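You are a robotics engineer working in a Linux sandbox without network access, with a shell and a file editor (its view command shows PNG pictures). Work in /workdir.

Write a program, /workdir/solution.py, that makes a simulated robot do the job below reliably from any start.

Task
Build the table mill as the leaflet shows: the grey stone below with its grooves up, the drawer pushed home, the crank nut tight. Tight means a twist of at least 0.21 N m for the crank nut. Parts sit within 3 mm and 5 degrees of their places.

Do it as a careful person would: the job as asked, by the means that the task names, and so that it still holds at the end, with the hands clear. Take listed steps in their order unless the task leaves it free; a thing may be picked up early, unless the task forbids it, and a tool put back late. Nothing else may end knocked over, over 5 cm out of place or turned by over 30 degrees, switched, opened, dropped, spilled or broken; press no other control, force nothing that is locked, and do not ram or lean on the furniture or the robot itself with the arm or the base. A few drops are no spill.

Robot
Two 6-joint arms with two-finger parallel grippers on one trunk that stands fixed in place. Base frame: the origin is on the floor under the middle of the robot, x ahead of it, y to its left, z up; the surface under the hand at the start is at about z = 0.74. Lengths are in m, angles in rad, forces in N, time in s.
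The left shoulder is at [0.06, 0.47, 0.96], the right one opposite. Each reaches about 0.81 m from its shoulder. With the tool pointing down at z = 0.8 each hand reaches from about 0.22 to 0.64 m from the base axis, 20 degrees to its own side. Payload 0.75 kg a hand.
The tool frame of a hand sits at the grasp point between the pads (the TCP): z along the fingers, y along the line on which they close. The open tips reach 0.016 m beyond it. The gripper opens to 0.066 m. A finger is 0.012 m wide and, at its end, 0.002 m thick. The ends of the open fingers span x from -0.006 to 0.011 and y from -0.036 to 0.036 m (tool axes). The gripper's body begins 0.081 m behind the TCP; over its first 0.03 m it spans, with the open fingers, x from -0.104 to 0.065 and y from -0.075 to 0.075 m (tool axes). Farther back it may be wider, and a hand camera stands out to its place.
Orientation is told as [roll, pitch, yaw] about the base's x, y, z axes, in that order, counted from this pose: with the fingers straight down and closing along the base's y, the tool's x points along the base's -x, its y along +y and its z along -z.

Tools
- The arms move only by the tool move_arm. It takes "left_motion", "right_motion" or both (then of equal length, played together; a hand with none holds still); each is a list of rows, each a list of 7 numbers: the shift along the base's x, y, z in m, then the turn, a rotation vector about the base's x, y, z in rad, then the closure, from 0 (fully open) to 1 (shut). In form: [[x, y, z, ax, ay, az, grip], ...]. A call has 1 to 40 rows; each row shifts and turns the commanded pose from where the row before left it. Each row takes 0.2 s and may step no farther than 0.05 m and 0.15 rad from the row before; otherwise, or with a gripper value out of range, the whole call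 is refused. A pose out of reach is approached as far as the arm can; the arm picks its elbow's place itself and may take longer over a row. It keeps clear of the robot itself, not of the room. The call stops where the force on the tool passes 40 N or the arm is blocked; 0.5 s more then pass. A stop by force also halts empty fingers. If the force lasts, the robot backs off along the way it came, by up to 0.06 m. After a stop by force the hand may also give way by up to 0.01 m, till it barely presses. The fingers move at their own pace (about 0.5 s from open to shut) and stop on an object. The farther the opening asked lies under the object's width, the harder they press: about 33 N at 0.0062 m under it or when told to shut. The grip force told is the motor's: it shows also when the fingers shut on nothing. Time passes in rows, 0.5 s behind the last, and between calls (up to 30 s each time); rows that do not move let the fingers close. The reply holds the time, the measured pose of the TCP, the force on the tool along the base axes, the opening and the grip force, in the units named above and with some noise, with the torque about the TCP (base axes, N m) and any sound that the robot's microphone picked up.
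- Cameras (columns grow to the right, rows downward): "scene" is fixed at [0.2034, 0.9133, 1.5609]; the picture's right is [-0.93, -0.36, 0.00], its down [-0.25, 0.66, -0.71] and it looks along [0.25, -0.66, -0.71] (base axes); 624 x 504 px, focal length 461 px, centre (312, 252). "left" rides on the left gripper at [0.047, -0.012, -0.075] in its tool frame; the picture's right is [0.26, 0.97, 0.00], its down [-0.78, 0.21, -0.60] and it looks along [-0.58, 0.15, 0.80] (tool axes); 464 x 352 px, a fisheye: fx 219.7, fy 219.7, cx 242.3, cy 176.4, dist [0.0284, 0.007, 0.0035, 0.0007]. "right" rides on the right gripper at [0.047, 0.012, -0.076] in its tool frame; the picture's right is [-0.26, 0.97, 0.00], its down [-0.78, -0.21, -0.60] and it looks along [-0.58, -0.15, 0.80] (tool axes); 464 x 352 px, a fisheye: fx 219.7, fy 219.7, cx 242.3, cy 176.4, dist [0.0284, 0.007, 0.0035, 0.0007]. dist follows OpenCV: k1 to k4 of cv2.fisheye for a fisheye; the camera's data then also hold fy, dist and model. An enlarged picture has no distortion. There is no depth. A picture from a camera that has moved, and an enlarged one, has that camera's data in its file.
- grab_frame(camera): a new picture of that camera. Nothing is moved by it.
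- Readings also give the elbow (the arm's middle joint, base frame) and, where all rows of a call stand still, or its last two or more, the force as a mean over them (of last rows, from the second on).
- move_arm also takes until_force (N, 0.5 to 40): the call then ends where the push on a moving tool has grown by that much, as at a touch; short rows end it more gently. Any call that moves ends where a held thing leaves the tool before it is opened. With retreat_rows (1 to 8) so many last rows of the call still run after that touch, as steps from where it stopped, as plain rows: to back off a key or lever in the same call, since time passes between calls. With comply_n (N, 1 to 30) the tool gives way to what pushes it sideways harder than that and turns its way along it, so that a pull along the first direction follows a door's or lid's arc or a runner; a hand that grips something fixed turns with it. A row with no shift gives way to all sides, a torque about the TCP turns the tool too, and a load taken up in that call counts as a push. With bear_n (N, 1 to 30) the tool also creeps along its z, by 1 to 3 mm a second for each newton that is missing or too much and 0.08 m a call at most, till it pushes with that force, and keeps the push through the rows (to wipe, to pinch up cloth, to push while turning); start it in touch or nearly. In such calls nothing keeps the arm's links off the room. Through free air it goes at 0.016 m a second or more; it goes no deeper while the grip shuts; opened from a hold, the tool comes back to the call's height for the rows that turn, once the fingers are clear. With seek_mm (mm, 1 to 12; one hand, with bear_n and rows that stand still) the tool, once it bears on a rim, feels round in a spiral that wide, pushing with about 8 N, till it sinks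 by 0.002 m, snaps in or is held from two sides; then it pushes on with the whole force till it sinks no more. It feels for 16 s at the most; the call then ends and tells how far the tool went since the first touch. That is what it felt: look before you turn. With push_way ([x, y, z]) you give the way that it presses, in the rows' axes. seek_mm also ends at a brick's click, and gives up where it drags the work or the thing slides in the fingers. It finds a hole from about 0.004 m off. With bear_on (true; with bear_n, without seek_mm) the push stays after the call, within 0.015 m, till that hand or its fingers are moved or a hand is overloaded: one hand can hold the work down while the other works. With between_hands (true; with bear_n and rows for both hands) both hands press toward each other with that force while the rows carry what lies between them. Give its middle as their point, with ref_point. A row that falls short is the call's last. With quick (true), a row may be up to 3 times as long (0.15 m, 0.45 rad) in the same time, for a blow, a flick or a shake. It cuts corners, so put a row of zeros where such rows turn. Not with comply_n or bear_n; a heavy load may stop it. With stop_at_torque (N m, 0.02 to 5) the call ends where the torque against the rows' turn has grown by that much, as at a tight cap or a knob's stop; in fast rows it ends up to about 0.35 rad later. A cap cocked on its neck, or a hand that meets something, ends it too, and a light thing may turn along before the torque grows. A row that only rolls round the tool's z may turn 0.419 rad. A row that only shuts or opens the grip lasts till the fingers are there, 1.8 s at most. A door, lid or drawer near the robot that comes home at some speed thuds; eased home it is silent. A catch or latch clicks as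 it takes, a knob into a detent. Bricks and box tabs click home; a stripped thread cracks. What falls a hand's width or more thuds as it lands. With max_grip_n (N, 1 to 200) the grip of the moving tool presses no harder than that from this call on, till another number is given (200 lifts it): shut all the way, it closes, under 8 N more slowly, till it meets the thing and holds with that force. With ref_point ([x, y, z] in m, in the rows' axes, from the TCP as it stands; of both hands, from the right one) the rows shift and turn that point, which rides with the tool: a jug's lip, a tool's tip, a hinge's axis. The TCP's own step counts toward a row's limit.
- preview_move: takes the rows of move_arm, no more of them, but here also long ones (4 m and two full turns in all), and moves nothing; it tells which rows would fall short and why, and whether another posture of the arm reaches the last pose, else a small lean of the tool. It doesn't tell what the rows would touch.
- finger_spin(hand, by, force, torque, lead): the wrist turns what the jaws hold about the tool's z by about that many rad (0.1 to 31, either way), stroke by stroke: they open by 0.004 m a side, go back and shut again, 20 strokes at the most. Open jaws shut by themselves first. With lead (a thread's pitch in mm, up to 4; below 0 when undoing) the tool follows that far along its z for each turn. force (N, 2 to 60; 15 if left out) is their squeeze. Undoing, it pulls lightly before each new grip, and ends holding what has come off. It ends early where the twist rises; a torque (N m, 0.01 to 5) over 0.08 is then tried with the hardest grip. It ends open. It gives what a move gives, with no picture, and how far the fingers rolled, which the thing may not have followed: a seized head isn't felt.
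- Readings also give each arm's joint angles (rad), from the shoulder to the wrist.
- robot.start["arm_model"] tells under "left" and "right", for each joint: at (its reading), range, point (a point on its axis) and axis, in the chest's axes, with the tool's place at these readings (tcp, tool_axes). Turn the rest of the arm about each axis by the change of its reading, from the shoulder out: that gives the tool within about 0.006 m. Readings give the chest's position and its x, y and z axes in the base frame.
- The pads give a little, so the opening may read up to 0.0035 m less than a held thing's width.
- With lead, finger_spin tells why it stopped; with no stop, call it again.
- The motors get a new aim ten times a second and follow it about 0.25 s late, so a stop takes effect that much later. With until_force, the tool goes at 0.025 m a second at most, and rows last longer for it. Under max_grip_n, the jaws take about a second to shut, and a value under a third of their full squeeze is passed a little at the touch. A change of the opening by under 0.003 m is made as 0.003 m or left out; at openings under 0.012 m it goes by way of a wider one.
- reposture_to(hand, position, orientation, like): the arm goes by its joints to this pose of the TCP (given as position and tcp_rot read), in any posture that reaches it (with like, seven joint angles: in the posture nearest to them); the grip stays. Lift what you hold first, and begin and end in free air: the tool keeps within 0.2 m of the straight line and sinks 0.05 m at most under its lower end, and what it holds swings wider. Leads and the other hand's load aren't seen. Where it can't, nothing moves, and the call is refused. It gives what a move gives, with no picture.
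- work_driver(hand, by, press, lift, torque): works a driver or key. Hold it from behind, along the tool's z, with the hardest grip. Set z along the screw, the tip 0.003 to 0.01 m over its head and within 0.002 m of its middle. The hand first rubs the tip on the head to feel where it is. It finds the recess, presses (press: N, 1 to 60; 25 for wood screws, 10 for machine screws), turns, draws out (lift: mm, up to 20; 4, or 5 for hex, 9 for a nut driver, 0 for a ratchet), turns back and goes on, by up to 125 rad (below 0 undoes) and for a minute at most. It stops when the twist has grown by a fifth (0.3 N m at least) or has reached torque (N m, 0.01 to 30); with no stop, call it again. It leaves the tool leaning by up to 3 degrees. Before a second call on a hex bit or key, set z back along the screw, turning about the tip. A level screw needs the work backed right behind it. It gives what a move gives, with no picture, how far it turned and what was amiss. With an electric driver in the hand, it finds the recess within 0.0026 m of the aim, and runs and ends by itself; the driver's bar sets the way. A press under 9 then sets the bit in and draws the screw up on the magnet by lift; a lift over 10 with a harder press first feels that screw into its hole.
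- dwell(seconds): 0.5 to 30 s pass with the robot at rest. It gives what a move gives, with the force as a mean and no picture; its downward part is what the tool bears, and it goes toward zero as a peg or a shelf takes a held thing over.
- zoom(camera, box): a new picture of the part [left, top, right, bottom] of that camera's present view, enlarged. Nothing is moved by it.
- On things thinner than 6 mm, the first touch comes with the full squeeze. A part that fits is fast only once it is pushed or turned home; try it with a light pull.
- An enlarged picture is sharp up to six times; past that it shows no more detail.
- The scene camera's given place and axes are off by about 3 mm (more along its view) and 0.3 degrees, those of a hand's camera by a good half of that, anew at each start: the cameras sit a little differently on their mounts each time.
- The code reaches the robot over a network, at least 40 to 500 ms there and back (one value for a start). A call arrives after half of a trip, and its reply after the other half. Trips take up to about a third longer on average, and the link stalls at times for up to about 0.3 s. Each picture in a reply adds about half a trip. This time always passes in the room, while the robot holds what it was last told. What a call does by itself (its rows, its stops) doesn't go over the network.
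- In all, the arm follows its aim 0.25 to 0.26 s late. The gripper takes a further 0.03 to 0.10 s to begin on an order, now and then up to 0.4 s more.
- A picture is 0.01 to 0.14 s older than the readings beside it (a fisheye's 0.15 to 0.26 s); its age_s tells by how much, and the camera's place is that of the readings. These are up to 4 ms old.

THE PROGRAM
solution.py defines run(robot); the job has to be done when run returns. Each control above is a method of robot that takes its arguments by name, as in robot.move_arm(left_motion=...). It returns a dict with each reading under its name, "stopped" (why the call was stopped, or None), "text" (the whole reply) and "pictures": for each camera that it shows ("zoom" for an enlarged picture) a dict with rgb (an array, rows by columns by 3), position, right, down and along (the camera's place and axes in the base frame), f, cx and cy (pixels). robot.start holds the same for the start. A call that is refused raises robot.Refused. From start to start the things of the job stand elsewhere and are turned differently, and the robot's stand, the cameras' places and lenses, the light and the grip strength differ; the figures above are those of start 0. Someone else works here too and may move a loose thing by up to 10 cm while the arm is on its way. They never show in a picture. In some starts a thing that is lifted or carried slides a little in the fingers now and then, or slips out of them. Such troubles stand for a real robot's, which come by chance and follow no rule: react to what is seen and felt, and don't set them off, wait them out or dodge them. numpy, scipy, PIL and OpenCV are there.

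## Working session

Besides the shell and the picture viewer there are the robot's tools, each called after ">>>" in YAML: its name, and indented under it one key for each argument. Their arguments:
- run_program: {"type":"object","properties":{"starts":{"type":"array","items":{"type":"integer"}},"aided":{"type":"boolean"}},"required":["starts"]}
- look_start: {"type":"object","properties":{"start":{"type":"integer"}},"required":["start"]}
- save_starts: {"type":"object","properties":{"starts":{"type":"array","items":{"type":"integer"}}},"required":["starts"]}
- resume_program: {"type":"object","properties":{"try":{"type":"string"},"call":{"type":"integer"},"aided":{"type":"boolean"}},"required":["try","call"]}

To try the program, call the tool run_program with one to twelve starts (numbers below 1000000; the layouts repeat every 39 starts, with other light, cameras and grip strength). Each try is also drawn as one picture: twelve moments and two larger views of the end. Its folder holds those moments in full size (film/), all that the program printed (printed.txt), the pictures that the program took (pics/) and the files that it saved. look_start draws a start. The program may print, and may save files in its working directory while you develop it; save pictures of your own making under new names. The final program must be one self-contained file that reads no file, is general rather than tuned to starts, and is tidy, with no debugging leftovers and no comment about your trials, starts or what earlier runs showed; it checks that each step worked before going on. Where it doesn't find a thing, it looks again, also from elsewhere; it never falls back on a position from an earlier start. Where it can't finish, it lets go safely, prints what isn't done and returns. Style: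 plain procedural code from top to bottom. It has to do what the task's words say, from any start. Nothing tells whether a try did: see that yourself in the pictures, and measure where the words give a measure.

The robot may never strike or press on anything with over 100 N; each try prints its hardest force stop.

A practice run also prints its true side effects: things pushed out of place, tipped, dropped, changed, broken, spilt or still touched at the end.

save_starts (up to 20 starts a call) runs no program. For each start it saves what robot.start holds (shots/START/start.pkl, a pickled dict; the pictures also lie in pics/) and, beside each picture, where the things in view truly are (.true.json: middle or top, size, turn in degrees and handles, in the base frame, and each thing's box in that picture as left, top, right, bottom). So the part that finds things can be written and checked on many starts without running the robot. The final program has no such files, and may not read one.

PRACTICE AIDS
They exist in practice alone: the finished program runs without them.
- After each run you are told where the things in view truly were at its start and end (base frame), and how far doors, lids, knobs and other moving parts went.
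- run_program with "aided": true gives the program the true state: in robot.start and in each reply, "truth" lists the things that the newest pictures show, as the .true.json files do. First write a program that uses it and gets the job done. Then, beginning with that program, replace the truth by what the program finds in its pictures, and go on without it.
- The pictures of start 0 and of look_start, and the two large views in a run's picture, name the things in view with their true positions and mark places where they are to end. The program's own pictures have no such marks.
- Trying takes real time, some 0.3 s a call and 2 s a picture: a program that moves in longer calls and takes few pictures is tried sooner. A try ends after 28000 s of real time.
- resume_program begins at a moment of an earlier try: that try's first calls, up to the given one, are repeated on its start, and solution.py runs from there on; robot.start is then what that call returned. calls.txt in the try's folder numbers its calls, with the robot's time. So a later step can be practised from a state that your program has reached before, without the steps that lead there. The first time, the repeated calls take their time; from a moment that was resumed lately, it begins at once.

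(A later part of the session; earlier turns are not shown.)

```bash
cd /workdir && cat src/60_plan.py
```

```text
# ---------------------------------------------------------------- room and reach

LEAST = np.array([-2.2, -1.2, 0.50, -2.6, 0.15, -2.95])
MOST = np.array([2.2, 1.19, 2.85, 2.6, 2.12, 2.95])
EASE = np.array([0.2, 0.1, 0.15, 0.3, 0.12, 0.15])      # how far from its limits a joint is at ease
BACK_OFF = 0.045


def tree(m):
    if 'tree' not in m:
        m['tree'] = cKDTree(dots(m, 0.375 * m['grain']))
    return m['tree']


def off_platform(points):
    """How far the points are from the robot's own platform, less the margin that the arms keep from it."""
    out = points[..., [0, 2]] - [0.18, 0.83]
    return norm(np.maximum(out, 0)) - 0.014


def gap(moving, fixed, most=0.012, floor=False):
    """The least distance, up to most, between two lists of bodies; with floor, also to table, mat and platform."""
    points = [apply(T, dots(m, m['grain'])) for m, T in moving]
    sizes = [np.full(len(p), 0.4 * m['grain'] - 0.5 * MM) for p, (m, _) in zip(points, moving)]
    centres = np.array([apply(T, m['centre']) for m, T in moving])
    radii = np.array([m['radius'] for m, _ in moving])
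    if floor:
        for p, size in zip(points, sizes):
            if p[:, 2].min() < MAT_TOP + most + size[0]:
                under = np.hypot(p[:, 2] - MAT_TOP, norm(beyond_mat(p)))
                most = min(most, np.minimum(under, p[:, 2] - TABLE_TOP).min() - size[0])
            most = min(most, off_platform(p).min())
    for m, T in fixed:
        near = np.nonzero(norm(centres - apply(T, m['centre'])) < radii + m['radius'] + most)[0]
        if len(near) and most > 0:
            p = (np.concatenate([points[i] for i in near]) - T[:3, 3]) @ T[:3, :3]
            size = np.concatenate([sizes[i] for i in near])
            close = (np.abs(p - m['centre']) - m['half']).max(1) < most + size
            if close.any():
                distance = tree(m).query(p[close], distance_upper_bound=most + size[close].max())[0]
                most = min(most, (distance - size[close]).min())
    return most


def fixed_bodies(*but):
    return all_but('mat', *but) + [(PEDESTAL, pose(arm['shoulder'])) for arm in ARM.values()]


def strain(hand, T):
    """How awkward it is for the arm to hold each pose; infinite where it can't."""
    q = joints_for(hand, T)
    room = np.minimum(q - LEAST, MOST - q)
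    cost = 5 * np.exp(-np.abs(room) / EASE).sum(-1) + 0.1 * q[..., 3] ** 2 + 0.02 * q[..., 5] ** 2
    return np.where((room > 0).all(-1), cost, np.inf)


def cheapest(costs, check, tries):
    """The option with the least sum of its cost and of what check(index) adds, which is dear to ask.
    check returns a cost and a result; so does this. After setbacks the choice is varied by RIG['whim']."""
    ranks = costs + RIG['whim'] * np.random.default_rng(round(10 * RIG['whim'])).random(costs.shape)
    least, best = np.inf, (np.inf, None)
    for i in np.argsort(ranks, axis=None)[:tries]:
        if ranks.flat[i] >= least - 0.15:
            break
        more, result = check(*np.unravel_index(i, costs.shape))
        if ranks.flat[i] + more < least:
            least, best = ranks.flat[i] + more, (costs.flat[i] + more, result)
    return best


def tightness(distance):
    return 6 * np.exp(-distance / (2.5 * MM)) if distance > 1.2 * MM else np.inf


# ---------------------------------------------------------------- grasps

def twins(name):
    """The turns that leave a part looking the same."""
    fold = FOLD[kind(name)]
    return np.array([pose(R=rot_z(2 * np.pi * k / fold)) for k in range(fold)])


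def jaw_range(points, side, half):
    """How far in and out one finger can go from this half opening, and how far up it it first touches."""
    x, y, up = points[:, 0] / MM, side * points[:, 1] / MM, 16 - points[:, 2] / MM
    on = (up > 0) & (up < 97) & (x > np.maximum(-1.6 - 0.365 * up, -28)) & (x < np.minimum(8.5 + 0.22 * up, 29))
    inner, outer = y[on] - np.minimum(0.1 * up[on], 6), y[on] - np.minimum(1 + 0.47 * up[on], 27)
    within = outer < half
    if not within.any():
        return np.inf, 0, 0
    first = np.where(within, inner, -np.inf).argmax()
    return inner[first], outer[~within].min(initial=33), up[on][first]


def grasps(name):
    """The ways to hold a part: the tool's pose in the part's frame, the width, the opening, and a cost."""
    m = MESH[kind(name)]
    if 'grasps' in m:
        return m['grasps']
    found = []
    for centre, heading_, width, depth, cost in PINCHES[kind(name)]:
        centre = np.array(centre) * MM
        points = tree(m).data[norm(tree(m).data - centre) < 0.105]
        y = rot_z(heading_ * DEG)[:, 0]
        for angle in np.arange(-180, 180, 7.5) * DEG:
            for closing in (y, -y):
                z = rot(y * angle) @ -UP
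                G = pose(centre, np.c_[np.cross(closing, z), closing, z]) @ pose([-2.5 * MM, 0, (depth - 16) * MM])
                local = apply(inv(G), points)
                (a, a_out, a_up), (b, b_out, b_up) = [jaw_range(local, side, width / 2 + 3) for side in (1, -1)]
                spare = min(a_out - a, b_out - b)
                if abs(a + b - width) > 3.5 or max(a_up, b_up) > 26 or spare < 3.5:
                    continue
                G = G @ pose([0, (a - b) / 2 * MM, 0])
                opening = (a + b + 2 * min(0.55 * spare if spare < 12 else spare, 7)) * MM
                if gap(hand_bodies(G, opening)[4:], [(m, np.eye(4))]) > 4 * MM:
                    found.append((G, (a + b) * MM, opening, cost + 4 * np.exp(-spare / 3)))
    m['grasps'] = dict(zip(('G', 'width', 'opening', 'cost'), map(np.array, zip(*found))))
    return m['grasps']


def alike(name, i):
    """Which grasps are much the same as grasp i."""
    G = grasps(name)['G']
    off = G - twins(name)[:, None] @ G[i]
    return ((norm(off[..., :3, 3]) < 0.014) & (norm(off[..., :3, 2]) < 0.3) & (norm(off[..., :3, 0]) < 1)).any(0)


def tilt_cost(name, T):
    return (6.0 if name in HEAVY else 1.0) * np.arccos(np.clip(-T[..., 2, 2], -1, 1)) ** 2


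def over_floor(T):
    """Whether the hand, roughly, stays off the table and the platform at each pose."""
    corners = np.array([(x, side * y, z) for x, y, z in ((3, 2, 16), (65, 24, -70), (-105, 23, -81), (0, 76, -81))
                        for side in (-1, 1)]) * MM
    points = np.swapaxes(T[..., :3, :3] @ corners.T + T[..., :3, 3:], -1, -2)
    return np.minimum(points[..., 2] - TABLE_TOP, off_platform(points)).min(-1) > 1 * MM


def hold_costs(hand, name, T, rise):
    """The cost of holding the part with the tool at each pose, and that much higher."""
    cost = np.maximum(strain(hand, T), strain(hand, shifted(T, rise * UP))) + tilt_cost(name, T)
    return np.where(over_floor(T), cost, np.inf)


def way_out(hand, T, opening, part, others):
    """The best way for the open hand to leave T or come to it: a cost for its narrowness, and the shift."""
    fore = link_bodies(hand, joints_for(hand, T))[1:]
    here = gap(hand_bodies(T, opening) + fore, others, floor=True)
    best = np.inf, None
    for length, extra in ((BACK_OFF, 0), (1.7 * BACK_OFF, 4)):
        for away in length * np.array([unit(UP - T[:3, 2]), UP, -T[:3, 2]]):
            start = extra + 0.3 * strain(hand, shifted(T, away))
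            cost, least, near = start + tightness(here), here, 2.5 * MM
            if cost < best[0] - 0.2 and gap(hand_bodies(shifted(T, away), opening), [part]) > 5 * MM:
                for share in (0.15, 0.4, 0.7, 1):
                    if cost < best[0] - 0.2:
                        bodies = hand_bodies(shifted(T, share * away), opening)
                        least, near = gap(bodies, others, least, True), gap(bodies, [part], near)
                        cost = start + tightness(least) + min(tightness(near + 1 * MM) - tightness(3.5 * MM), 10)
                if cost < best[0] - 0.2:
                    best = cost, away
    return best


def hold_of(hand):
    return ARM[hand]['in_hand'], ARM[hand]['width']


def plan_setting(hand, name, seats, rise, hold=None, hover=0.0):
    """How the hand can lower the part from that high onto one of the seats, or to hover over it, and leave.
    hold: the part's pose in the hand and its width there, if not the present ones."""
    in_hand, width = hold or hold_of(hand)
    T = shifted(seats, hover * UP) @ inv(in_hand)
    others = fixed_bodies(name)

    def check(k):
        part = MESH[kind(name)], T[k] @ in_hand
        for spare in (0.011, 0.007, 0.004):
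            opening = np.clip(width + spare, 0.0125, FULL_OPENING)
            if gap(hand_bodies(T[k], opening)[:4], others, 3 * MM) == 3 * MM:
                break
        cost, away = way_out(hand, T[k], opening, part, others)
        if cost < np.inf:
            cost += tightness(min(gap(hand_bodies(shifted(T[k], share * rise * UP), width), others)
                                  for share in (0.3, 0.65, 1))) / 2
        return cost, dict(seat=seats[k], opening=opening, away=away)

    return cheapest(hold_costs(hand, name, T, rise), check, 8)


def finishing(name, seats, rise):
    """For each hand and grasp, the cost of setting the part on a seat: a lower bound, and a way to ask exactly."""
    g = grasps(name)
    bound = {hand: hold_costs(hand, name, seats[:, None] @ g['G'], rise).min(0) + g['cost'] for hand in ARM}
    known = {}

    def exactly(hand, i):
        if (hand, i) not in known:
            known[hand, i] = plan_setting(hand, name, seats, rise, (inv(g['G'][i]), g['width'][i]))[0] + g['cost'][i]
        return known[hand, i]

    return bound, exactly


def plan_taking(hand, name, i, at, others):
    """How the hand can take the part, which lies at that pose, with grasp i."""
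    g = grasps(name)
    T = at @ twins(name) @ g['G'][i]

    def check(k):
        cost, away = way_out(hand, T[k], g['opening'][i], (MESH[kind(name)], at), others)
        return cost, dict(hand=hand, G=inv(at) @ T[k], width=g['width'][i], opening=g['opening'][i], away=away)

    return cheapest(hold_costs(hand, name, T, 0.04), check, 10)


def taking_bounds(hand, name, at):
    """Lower bounds of plan_taking's cost for poses of the part (first axes) and grasps (last axis)."""
    T = at[..., None, None, :, :] @ (twins(name)[:, None] @ grasps(name)['G'])
    return hold_costs(hand, name, T, 0.04).min(-2)


def plan_direct(name, at, finish, tries=60):
    """The best way to take the part so that the same hand can set it in its place."""
    bound, exactly = finish
    hands, others = list(ARM), fixed_bodies(name)
    costs = np.array([taking_bounds(hand, name, at) + bound[hand] for hand in hands])

    def check(h, i):
        cost, taking = plan_taking(hands[h], name, i, at, others)
        return cost + (exactly(hands[h], i) if taking else 0) - costs[h, i], taking

    return cheapest(costs, check, tries)


def plan_handover(giver, name, finish, hold):
    """Where in the air the other hand can take the part over so that it can then set it in its place."""
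    (bound, exactly), (in_hand, width) = finish, hold
    taker, g, m = OTHER[giver], grasps(name), MESH[kind(name)]
    useful = [i for i in np.argsort(bound[taker])[:70] if bound[taker][i] < bound[taker].min() + 3]
    if not useful:
        return np.inf, None
    side, opening = 1 if giver == 'left' else -1, min(width + 0.012, FULL_OPENING)
    tools = np.array([pose([x, side * y, z], pointing(side * az, tilt, roll))
                      for x, y, z in ((0.30, 0.04, 1.0), (0.36, 0.06, 1.04)) for az in (-110, -85, -60, -35)
                      for tilt in (15, 40, 65) for roll in range(0, 360, 45)])
    giving = strain(giver, tools) + 0.5 * np.array([lean(T @ in_hand) for T in tools]) ** 2
    holds = (twins(name)[::2 if FOLD[kind(name)] == ROUND else 1, None] @ g['G'][useful]).reshape(-1, 4, 4)
    which = np.tile(useful, len(holds) // len(useful))
    own = hand_bodies(inv(in_hand), opening)
    backs = np.array([[0, 0, -20], [0, 0, -95], [-75, 0, -100], [0, 60, -95], [0, -60, -95]]) * MM
    apart = norm((holds[:, None, :3, :3] @ backs[..., None])[..., None, :, 0] + holds[:, None, None, :3, 3]
                 - apply(inv(in_hand), backs)).min((1, 2))
    crowding = np.where(apart > 0.04, 8 * np.exp(-apart / 0.04), np.inf)
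    costs = giving[:, None] + strain(taker, (tools @ in_hand)[:, None] @ holds) + bound[taker][which] + crowding
    others, between = fixed_bodies(name), {}

    def check(t, k):
        i, at = which[k], tools[t] @ in_hand
        if k not in between:
            between[k] = min(gap(hand_bodies(holds[k] @ pose([0, 0, -back]), g['opening'][i]), own, 0.04)
                             for back in (0, 0.02))
        if between[k] < 0.012 or exactly(taker, i) == np.inf:
            return np.inf, None
        T = at @ holds[k]
        first = hand_bodies(tools[t], opening) + link_bodies(giver, joints_for(giver, tools[t]))[1:]
        second = hand_bodies(T, g['opening'][i]) + link_bodies(taker, joints_for(taker, T))[1:]
        if gap(first + second + [(m, at)], others, 0.04, True) < 0.035:
            return np.inf, None
        coming, away = way_out(taker, T, g['opening'][i], (m, at), first)
        leaving, back = way_out(giver, tools[t], opening, (m, at), second)
        cost = coming + leaving + exactly(taker, i) - bound[taker][i] + 8 * np.exp(-between[k] / 0.012)
        return cost, dict(tool=tools[t], opening=opening, away=back,
                          taking=dict(hand=taker, G=holds[k], width=g['width'][i], opening=g['opening'][i], away=away))

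    costs[costs > np.partition(costs, 2, axis=0)[2]] = np.inf
    return cheapest(costs, check, 300)


def leg_stands():
    """The holes in which a leg can stand: those of the rack, then those of the base."""
    return np.array([PLACE['rack'] @ pose([0, 0.075 - 0.05 * k, 0]) for k in range(4)]
                    + [PLACE['base'] @ pose(np.array([x, y, 45]) * MM) for x, y in LEG_HOLES])


def free_spots(name, reach):
    """Spots on the mat with that much room round them, and a cost for the want of more."""
    spots = grid(apply(PLACE['mat'], [-0.07, -0.1, 0]), 0.42, 0.03)
    rim = np.array([R[:, 0] for R in QUARTERS]) * reach * 0.8
    spots = spots[norm(beyond_mat(spots[:, None] + rim)).max(1) == 0]
    taken = cKDTree(np.concatenate([apply(T, dots(body, 8 * MM)) for body, T in fixed_bodies(name)])[:, :2])
    room = taken.query(spots[:, :2])[0] - reach
    return spots[room > 0.005], 3 * np.exp(-room[room > 0.005] / 0.015)


def free_places(name):
    """Where the part can be put down upright (turns, places), and a cost for the want of room there."""
    m = MESH[kind(name)]
    if kind(name) in ('leg', 'spindle'):
        filled = [T[:3, 3] for body, T in all_but(name) if body is m]
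        holes = leg_stands() if kind(name) == 'leg' else [PLACE['block']]
        holes = [T for T in holes if all(norm(T[:3, 3] - p) > 0.01 for p in filled)]
        return np.array(holes).reshape(-1, 4, 4) @ twins(name)[:, None], 3
    spots, crowding = free_spots(name, norm(m['V'][:, :2] - m['mass_centre'][:2]).max())
    return np.array([laid(m, rot_z(yaw * DEG), spots) for yaw in range(0, 360, 30)]), crowding


def plan_staging(hand, name, finish, hold):
    """Where the hand can put the part down so that it can be taken anew and set in its place."""
    (seats, crowding), in_hand = free_places(name), hold[0]
    if not seats.size:
        return np.inf, None
    setting = hold_costs(hand, name, seats @ inv(in_hand), 0.04) + crowding
    best = np.argsort(setting, axis=0)[:2]
    seats = np.take_along_axis(seats, best[..., None, None], 0).reshape(-1, 4, 4)
    setting = np.take_along_axis(setting, best, 0).ravel()
    bounds = np.array([min((taking_bounds(h, name, seat) + finish[0][h]).min() for h in ARM) if cost < 8 else np.inf
                       for seat, cost in zip(seats, setting)])

    def check(k):
        cost, plan = plan_setting(hand, name, seats[k:k + 1], 0.04, hold, 2 * MM)
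        if plan:
            cost += plan_direct(name, seats[k], finish, 20)[0] - bounds[k]
        return cost - hold_costs(hand, name, seats[k] @ inv(in_hand), 0.04), plan

    return cheapest(setting + bounds, check, 6)


def plan_passing(hand, name, finish, hold=None):
    """The better of handing the part over and of putting it down for a new grasp."""
    hold = hold or hold_of(hand)
    cost, plan = plan_handover(hand, name, finish, hold)
    if cost > 8:
        staged, staging = plan_staging(hand, name, finish, hold)
        if staged < cost:
            return staged, staging
    return cost, plan


def plan_laying(hand, name, hold):
    """Where on the mat the hand can lay the part down, as upright and as near to the other hand as may be."""
    m = MESH[kind(name)]
    spots, crowding = free_spots(name, m['radius'] + 0.01)
    lies = rests(name) + [PLACE[name][:3, :3]]
    seats = np.array([laid(m, rot_z(yaw * DEG) @ lie, spots) for lie in lies for yaw in range(0, 360, 30)])
    costs = (hold_costs(hand, name, seats @ inv(hold[0]), 0.05) + crowding + 4 * (1 - seats[..., 2, 2])
             + 12 * np.maximum(norm(spots - ARM[OTHER[hand]]['shoulder']) - 0.6, 0))

    def check(i, k):
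        cost, plan = plan_setting(hand, name, seats[i, k:k + 1], 0.05, hold, 8 * MM)
        return cost - hold_costs(hand, name, seats[i, k] @ inv(hold[0]), 0.05), plan

    return cheapest(costs, check, 60)


def plan_fetching(name, seats, rise):
    """How to take the part from where it lies: for one hand's work if that is easy enough, else to pass it on, and
    failing that to lay it down another way."""
    finish = finishing(name, seats, rise)
    best = plan_direct(name, PLACE[name], finish)
    if best[0] < 9:
        return best
    hands, others, g = list(ARM), fixed_bodies(name), grasps(name)
    costs = np.array([taking_bounds(hand, name, PLACE[name]) + g['cost'] for hand in hands])
    costs += 0.8 * np.random.default_rng(0).random(costs.shape)
    asked, useless = 0, np.zeros(costs.shape, bool)
    for h, i in zip(*np.unravel_index(np.argsort(costs, axis=None)[:400], costs.shape)):
        if costs[h, i] + 4 > best[0] or asked >= (5 if best[0] < 30 else 14):
            break
        cost, taking = (np.inf, None) if useless[h, i] else plan_taking(hands[h], name, i, PLACE[name], others)
        if cost + 4 < best[0]:
            hold = inv(taking['G']), taking['width']
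            onward = plan_passing(hands[h], name, finish, hold)[0]
            if min(onward, best[0]) > 30:
                onward = 30 + plan_laying(hands[h], name, hold)[0]
            cost += g['cost'][i] + onward + 1
            asked += 1
            useless[h] |= alike(name, i) & (cost > 16)
            if cost < best[0]:
                best = cost, taking
    return best


# ---------------------------------------------------------------- ways through the air

def load_bodies(hand, q):
    """What of the arm can run into things, with the part that it holds."""
    arm = ARM[hand]
    T = tool_pose(hand, q)
    held = [(MESH[kind(arm['held'])], T @ arm['in_hand'])] if arm['held'] else []
    return hand_bodies(T, arm['width']) + link_bodies(hand, q)[1:] + held


def plan_way(hand, goal):
    """Postures through which the arm gets to the goal clear of everything; None if none are found.
    Routes are grown from both ends, first upward and toward the shoulder, then at random, until two can be joined."""
    start = ARM[hand]['q']
    others = fixed_bodies(ARM[hand]['held']) + arm_bodies(OTHER[hand])
    ends = [(q, gap(load_bodies(hand, q), others, 0.03, True)) for q in (start, goal)]
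    rng = np.random.default_rng(round(10 * RIG['whim']))

    def clear(a, b, margin):
        for share in rng.permutation(np.linspace(0, 1, int(stretch(hand, a, b) / 0.015) + 2)[1:]):
            q = a + share * (b - a)
            need = min(margin, *[0.8 * room - 1 * MM + 0.25 * stretch(hand, q, end) for end, room in ends])
            if need > 0 and gap(load_bodies(hand, q), others, need, True) < need:
                return False
        return True

    def drawn_back(q, up, back, scatter):
        T = shifted(chain(hand, q)[0], scatter * rng.normal(size=3) * [0.05, 0.05, 0])
        for pull in np.arange(back, back + 0.2, 0.02):
            drawn = solve(hand, T[:3, 3] + up * UP - pull * rot_z(q[0])[:, 0], T[:3, :3])
            if drawn[2] > min(q[2], 0.7):
                break
        drawn[3:] += scatter * rng.normal(size=3) * [0.1, 0.1, 0.2]
        return np.clip(drawn, np.minimum(LEAST, q), np.maximum(MOST, q))

    def length(route):
        return sum(stretch(hand, a, b) for a, b in zip(route, route[1:]))

    if clear(start, goal, 0.028):
        return [goal]
    shifts = [(up, back) for up in (0.01, 0.03, 0.07, 0.12, 0.18, 0.25) for back in (0, 0.06, 0.14)]
    outward, inward, tried = [[start]], [[goal]], set()
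    for attempt, margin in enumerate((0.028, 0.028, 0.024, 0.02, 0.016, 0.016, 0.012, 0.012)):
        for routes in (outward, inward):
            stems = [routes[rng.integers(len(routes)) * (rng.random() < 0.5)] for _ in shifts]
            grown = [stem + [drawn_back(stem[-1], *shift, attempt > 0)] for stem, shift in zip(stems, shifts)]
            routes += [route for route in grown if clear(*route[-2:], margin)]
        ways = {(i, k): a + b[::-1] for i, a in enumerate(outward) for k, b in enumerate(inward) if (i, k) not in tried}
        for i, k in sorted(ways, key=lambda pair: length(ways[pair]))[:350]:
            tried.add((i, k))
            if clear(outward[i][-1], inward[k][-1], margin):
                return ways[i, k][1:]
    return None


def posed_bodies(hand, poses, width):
    """The bodies of the hand and forearm at each of the poses."""
    return [body for T in poses for body in hand_bodies(T, width) + link_bodies(hand, joints_for(hand, T))]


def plan_lookout(hand, points, busy, sight, steep=0.45):
    """A pose, well clear of the busy bodies, from which the hand's camera sees the points from across that sight,
    looking down about so steeply (the sine)."""
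    target, arm = points.mean(0), ARM[hand]
    turns = np.array([pointing(az, tilt, roll) for az in range(-150, 151, 15) for tilt in (0, 15, 30, 50)
                      for roll in (0, 90, 180, 270)])
    looks = turns @ [-0.68, 0, 0.73]
    distances = np.array([0.22, 0.28, 0.35, 0.45])[:, None]
    T = np.tile(np.eye(4), (len(distances), len(turns), 1, 1))
    T[..., :3, :3] = turns
    T[..., :3, 3] = target - distances[..., None] * looks - turns @ arm['mount'][:3, 3]
    costs = (strain(hand, T) + 5 * distances + 2 * (looks @ sight) ** 2 + 4 * (looks[:, 2] + steep) ** 2
             + 0.3 * norm(joints_for(hand, T) - arm['q']))
    costs[T[..., 2, 3] < MAT_TOP + (0.16 if missing() else 0.09)] = np.inf
    others = fixed_bodies() + busy

    def check(d, k):
        bodies = posed_bodies(hand, [T[d, k]], FULL_OPENING)
        if gap(bodies[:6] + bodies[7:], others, 0.05, True) < 0.05:
            return np.inf, None
        unseen = hidden(apply(T[d, k], arm['mount'][:3, 3]), points, others).mean()
        return 4 * unseen + hidden(RIG['scene']['T'][:3, 3], points, bodies).mean(), T[d, k]

    return cheapest(costs, check, 150)[1]
```

```bash
cd /workdir && cat src/70_act.py
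```

```text
# ---------------------------------------------------------------- taking and setting down

TIPS = np.array([2.5, 0, 10]) * MM      # between the fingertips, in the tool's frame
SHUT = 1.2 * MM                         # fingers that read less hold nothing
HOVER = 1.0 * MM                        # how far over its seat a part is let go


def choose_home(hand):
    """A posture in which the arm hides little of the table from the scene camera."""
    side = 1 if hand == 'left' else -1
    options = np.array([(-1.4, 0.3)] + [(waist, out) for waist in (1.1, 1.5, 1.7, 1.9) for out in (0.3, 0.44)])
    homes = [pose(ARM[hand]['shoulder'], rot_z(side * waist)) @ pose([out, 0, 0.17], TOOL_DOWN)
             for waist, out in options]
    spots = np.concatenate([grid([0.47, y], 0.21, 0.03) for y in (-0.2, 0.1, 0.4)])
    hides = [hidden(RIG['scene']['T'][:3, 3], spots, posed_bodies(hand, [T], FULL_OPENING)).mean() for T in homes]
    ARM[hand]['home'] = homes[np.argmin(20 * np.array(hides) + options @ [0.1, 6])]


def go_home(hand):
    travel(hand, ARM[hand]['home'])


def travel(hand, T):
    """Takes the tool to T through free air."""
    vias, other = plan_way(hand, joints_for(hand, T)), OTHER[hand]
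    if vias is None and not ARM[other]['held'] and norm(miss(other, ARM[other]['home'])[:3]) > 0.05:
        pass_through(other, plan_way(other, joints_for(other, ARM[other]['home'])))
        vias = plan_way(hand, joints_for(hand, T))
    pass_through(hand, vias)


def pass_through(hand, vias):
    """Goes from posture to posture, slowly where the arm is nearly stretched."""
    if vias is None:
        raise Setback(f'there is no clear way for the {hand} arm')
    arm = ARM[hand]
    path = [arm['q']]
    arm['aim'] = arm['q'] + arm['slack'] + droop(hand, arm['q'])
    for a, b in zip(path + vias, vias):
        for share in np.linspace(0, 1, int(stretch(hand, a, b) / (0.022 if arm['held'] else 0.03)) + 3)[1:]:
            q = a + (b - a) * share * share * (3 - 2 * share)
            path += list(np.linspace(path[-1], q, 2 + (q[2] < 0.9) + (q[2] < 0.7))[1:])
    follow(hand, path[1:], 1)
    arm['sag'] = arm['aim'] - arm['q'] - arm['slack']


def make_room(hand, busy):
    """Gets the idle hand out of the way of the busy bodies."""
    if gap(arm_bodies(hand), busy, 0.045) < 0.045:
        go_home(hand)


def sees(hand, points, busy, sight):
    """Whether the hand's camera has a good view of the points from where it is, and from across that sight."""
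    T = lens_of(hand)['T']
    look = points.mean(0) - T[:3, 3]
    covered = hidden(T[:3, 3], points, fixed_bodies() + busy + hand_bodies(tool_pose(hand), FULL_OPENING, False))
    facing = unit(look) @ T[:3, 2] > 0.85 and abs(unit(look) @ sight) < 0.75
    return facing and norm(look) < 0.42 and covered.mean() < 0.3


def stand_by(hand, busy, points, sight):
    """Takes the idle hand, if it can, to where it sees the points and is clear of the busy bodies."""
    if not sees(hand, points, busy, sight):
        T = plan_lookout(hand, points, busy + arm_bodies(OTHER[hand]), sight)
        vias = None if T is None else plan_way(hand, joints_for(hand, T))
        if vias:
            ARM[hand]['grip'] = 0.0
            pass_through(hand, vias)


def check_hold(hand, cameras=(), scale=1.0):
    """Sees how the part sits in the hand. It can shift between the fingers, and swivel about their closing line."""
    name, T = ARM[hand]['held'], tool_pose(hand)
    if ARM[hand]['width'] < SHUT:
        raise Setback(f'the {kind(name)} has slipped out of the {hand} hand')
    tips = apply(T, TIPS)
    prior = np.kron(np.eye(2), T[:3, :3]) @ spread_of([2 * MM, 1 * MM, 2 * MM], [0.025, 0.05, 0.03])
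    swivels = [twist(np.r_[0, 0, 0, angle * T[:3, 1]], tips) for angle in (-1.2, -0.8, -0.4, 0.4, 0.8, 1.2)]
    if not measure(name, views(name, hand, cameras), scale * prior, tips, motions=swivels):
        raise Setback(f'the {kind(name)} is not to be made out in the {hand} hand')


def has_moved(T, before):
    way = difference(T, before)
    return norm(way[:3]) > 0.01 or norm(way[3:]) > 0.2


def reach_round(name, taking, prior):
    """Brings the open hand from nearby round the part, guided by its camera."""
    hand, away, planned = taking['hand'], taking['away'], PLACE[name]
    for cameras, share in ((['scene'], 0.4), ([], 0)):
        confirm(name, hand, cameras, prior * (1 if cameras else 0.5))
        if has_moved(PLACE[name], planned):
            raise Setback(f'the {kind(name)} has moved')
        T = PLACE[name] @ taking['G']
        if share:
            settle(hand, shifted(T, 0.9 * away), 3 * MM, TIPS, 3, 0.016)
            left = slide(hand, shifted(T, share * away), 0.015, point=TIPS)
        else:
            settle(hand, shifted(T, 0.35 * away), 1.8 * MM, TIPS, 3, 0.035)
            left = slide(hand, T, 0.007, point=TIPS, askew=0.05)
        if left > 3.5 * MM:
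            raise Setback(f'the {hand} hand met something on its way to the {kind(name)}')
    settle(hand, T, 1.2 * MM, TIPS, 3, 0.05)


def back_away(hand, opening, away):
    """Opens the fingers and draws them clear."""
    T = tool_pose(hand)
    set_opening(hand, opening)
    slide(hand, shifted(T, 0.3 * away), 0.007, point=TIPS, askew=0.06)
    slide(hand, shifted(T, away), 0.018, point=TIPS, askew=0.06)


def close_on(name, taking, prior):
    """Takes hold of the part, from the mat or from the other hand."""
    hand, arm, giver = taking['hand'], ARM[taking['hand']], holder(name)
    arm['grip'] = float(max(0, 1 - taking['opening'] / FULL_OPENING))
    near = shifted(PLACE[name] @ taking['G'], taking['away'])
    travel(hand, near)
    try:
        reach_round(name, taking, prior)
        in_hand = inv(tool_pose(hand)) @ PLACE[name]
        set_opening(hand, 0)
        if abs(arm['width'] - taking['width'] + 1.5 * MM) > 4 * MM or arm['width'] < SHUT:
            raise Setback(f'the {hand} hand missed the {kind(name)}')
    except Setback:
        gone_in = norm(miss(hand, near)[:3]) / norm(taking['away'])
        back_away(hand, taking['opening'], taking['away'] * np.clip(gone_in, 0.2, 1))
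        raise
    in_hand[1, 3] = inv(taking['G'])[1, 3]
    if giver:
        ARM[giver]['held'] = None
    arm.update(held=name, in_hand=in_hand)
    carry_along(hand)


def lift(hand, height):
    point = ARM[hand]['in_hand'][:3, 3] if ARM[hand]['held'] else TIPS
    return slide(hand, shifted(tool_pose(hand), height * UP), 0.012, 20, point, 0.06)


def take(name, taking, rise):
    hand, T = taking['hand'], PLACE[name] @ taking['G']
    make_room(OTHER[hand], posed_bodies(hand, [T, shifted(T, taking['away'])], taking['opening']))
    close_on(name, taking, lying_prior(name, PLACE[name]))
    lift(hand, rise)
    if name not in HEAVY:
        check_hold(hand, ['scene'])


def hand_over(giver, plan):
    name, taker, planned = ARM[giver]['held'], OTHER[giver], ARM[giver]['in_hand']
    part = MESH[kind(name)], plan['tool'] @ planned
    make_room(taker, posed_bodies(giver, [plan['tool']], FULL_OPENING) + [part])
    travel(giver, plan['tool'])
    settle(giver, plan['tool'], 4 * MM, tries=2, askew=0.04)
    check_hold(giver, ['scene'])
    if not has_moved(ARM[giver]['in_hand'], planned):
        close_on(name, plan['taking'], spread_of(2.5 * MM, 0.025))
        relax(giver)
        back_away(giver, plan['opening'], plan['away'])
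        check_hold(taker, [giver])


def set_down(hand, plan, clear, entry, aside=0):
    """Lowers the held part onto its seat. From clear upward it is free of everything; at entry its fit begins, so
    far aside of the seat. Leaves it in the hand if it has slid there so that the plan no longer holds."""
    arm, name, seat, planned = ARM[hand], ARM[hand]['held'], plan['seat'], ARM[hand]['in_hand']
    m, cameras, (span, askew) = MESH[kind(name)], [OTHER[hand], 'scene'], FITS[kind(name)]
    last, drop = (-1.5 * MM, 0.9 * MM) if kind(name) in SLIM else (HOVER, 3.2 * MM)

    def tool_at(height, shift=0):
        return within_reach(hand, shifted(seat, height * UP + shift) @ inv(arm['in_hand']), foot())

    def foot():
        return arm['in_hand'][:3, 3]

    def height():
        """Of the fit's highest point over the seat."""
        return (PLACE[name] - seat)[2, 3] + span * MM * lean(inv(seat) @ PLACE[name])

    def enter(lead, bias):
        settle(hand, tool_at(entry + 9 * MM, lead), 2 * MM, foot(), 4, min(askew, 0.025))
        slide(hand, tool_at(entry + 3 * MM, lead), 0.004, point=foot(), askew=1.25 * askew)
        settle(hand, tool_at(entry + 2 * MM, lead), 1.0 * MM, foot(), 4, 1.25 * askew)
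        slide(hand, tool_at(max(entry - 10 * MM, HOVER), bias), 0.005, 5, foot(), 0.08)
        check_hold(hand, cameras)
        return height() < max(entry - 5 * MM, 3.2 * MM)

    def at_rest(leeway, lowered):
        off = difference(PLACE[name], seat)
        shares = norm(off[:2]) / (1.1 * MM), height() / max(drop, lowered * 0.8 * MM), norm(off[3:]) / askew
        return max(shares) < 1 + leeway

    def come_to_rest(leeway):
        for tries in range(4):
            if at_rest(tries * leeway, tries):
                return True
            if (PLACE[name] - seat)[2, 3] > 3 * MM:
                slide(hand, tool_at(HOVER), 0.005, 5, foot(), 1.5 * askew)
            settle(hand, tool_at(last), 0.9 * MM, foot(), 1, 0.75 * askew)
            reached = np.clip((PLACE[name] - seat)[2, 3], last, HOVER)
            settle(hand, tool_at(reached), 0.9 * MM, foot(), 2, 0.75 * askew)
            check_hold(hand, cameras, 0.5)
        return at_rest(4 * leeway, 3)

    busy = posed_bodies(hand, [tool_at(0), tool_at(clear + 0.03), shifted(tool_at(0), plan['away'])], plan['opening'])
    make_room(OTHER[hand], busy)
    travel(hand, tool_at(clear + 0.03))
    stand_by(OTHER[hand], busy, apply(shifted(seat, entry * UP), dots(m, 0.012)),
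             unit(apply(seat, m['centre']) - apply(tool_at(0), arm['mount'][:3, 3])))
    check_hold(hand, cameras)
    if has_moved(arm['in_hand'], planned):
        return
    settle(hand, tool_at(clear + 0.022), 2.5 * MM, foot(), 4, 0.014)
    if slide(hand, tool_at(entry + 12 * MM), 0.01, 10, foot()) > 8 * MM:
        lift(hand, clear - entry + 0.02)
        raise Setback(f'something is in the way of the {kind(name)}')
    bias = np.zeros(3)
    for attempt in range(7):
        check_hold(hand, cameras, 0.5)
        if has_moved(arm['in_hand'], planned):
            lift(hand, clear - entry + 0.02)
            return
        lead = aside + bias + rot_z(2.4 * attempt)[:, 0] * (attempt > 2) * 1.3 * MM
        if not enter(lead, bias):
            off = (PLACE[name] - seat)[:3, 3] - aside
            bias = np.clip(0.7 * bias - 0.5 * off * [1, 1, 0], -1.5 * MM, 1.5 * MM)
        elif come_to_rest((0.07 if kind(name) in SLIM else 0.25) * (1 + attempt)):
            break
        relax(hand)
        slide(hand, tool_at(entry + 14 * MM, aside), 0.008, 10, foot())
    else:
        raise Setback(f'the {kind(name)} does not go onto its seat')
    relax(hand, np.eye(6)[0])
    arm['held'] = None
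    PLACE[name][2, 3] = seat[2, 3]
    back_away(hand, plan['opening'], plan['away'])
    confirm(name, hand, cameras, spread_of(2 * MM, 0.025))


def put_away(hand):
    """Lowers what the hand holds onto a free spot of the mat, however it lies in the fingers, and lets go."""
    arm, name = ARM[hand], ARM[hand]['held']
    plan = plan_laying(hand, name, hold_of(hand))[1]
    if plan is None:
        raise Setback(f'there is no place to put the {kind(name)} down')
    T = plan['seat'] @ inv(arm['in_hand'])
    travel(hand, shifted(T, 0.06 * UP))
    slide(hand, shifted(T, 0.045 * UP), 0.008, point=TIPS)
    pushes = [arm['wrench'][2]]
    for height in np.arange(0.042, -0.012, -0.003):
        if pushes[-1] < np.median(pushes) + 4:
            nudge(hand, shifted(T, height * UP), TIPS, 0.1)
            pushes.append(arm['wrench'][2])
    relax(hand)
    arm['held'] = None
    back_away(hand, plan['opening'], plan['away'])
```

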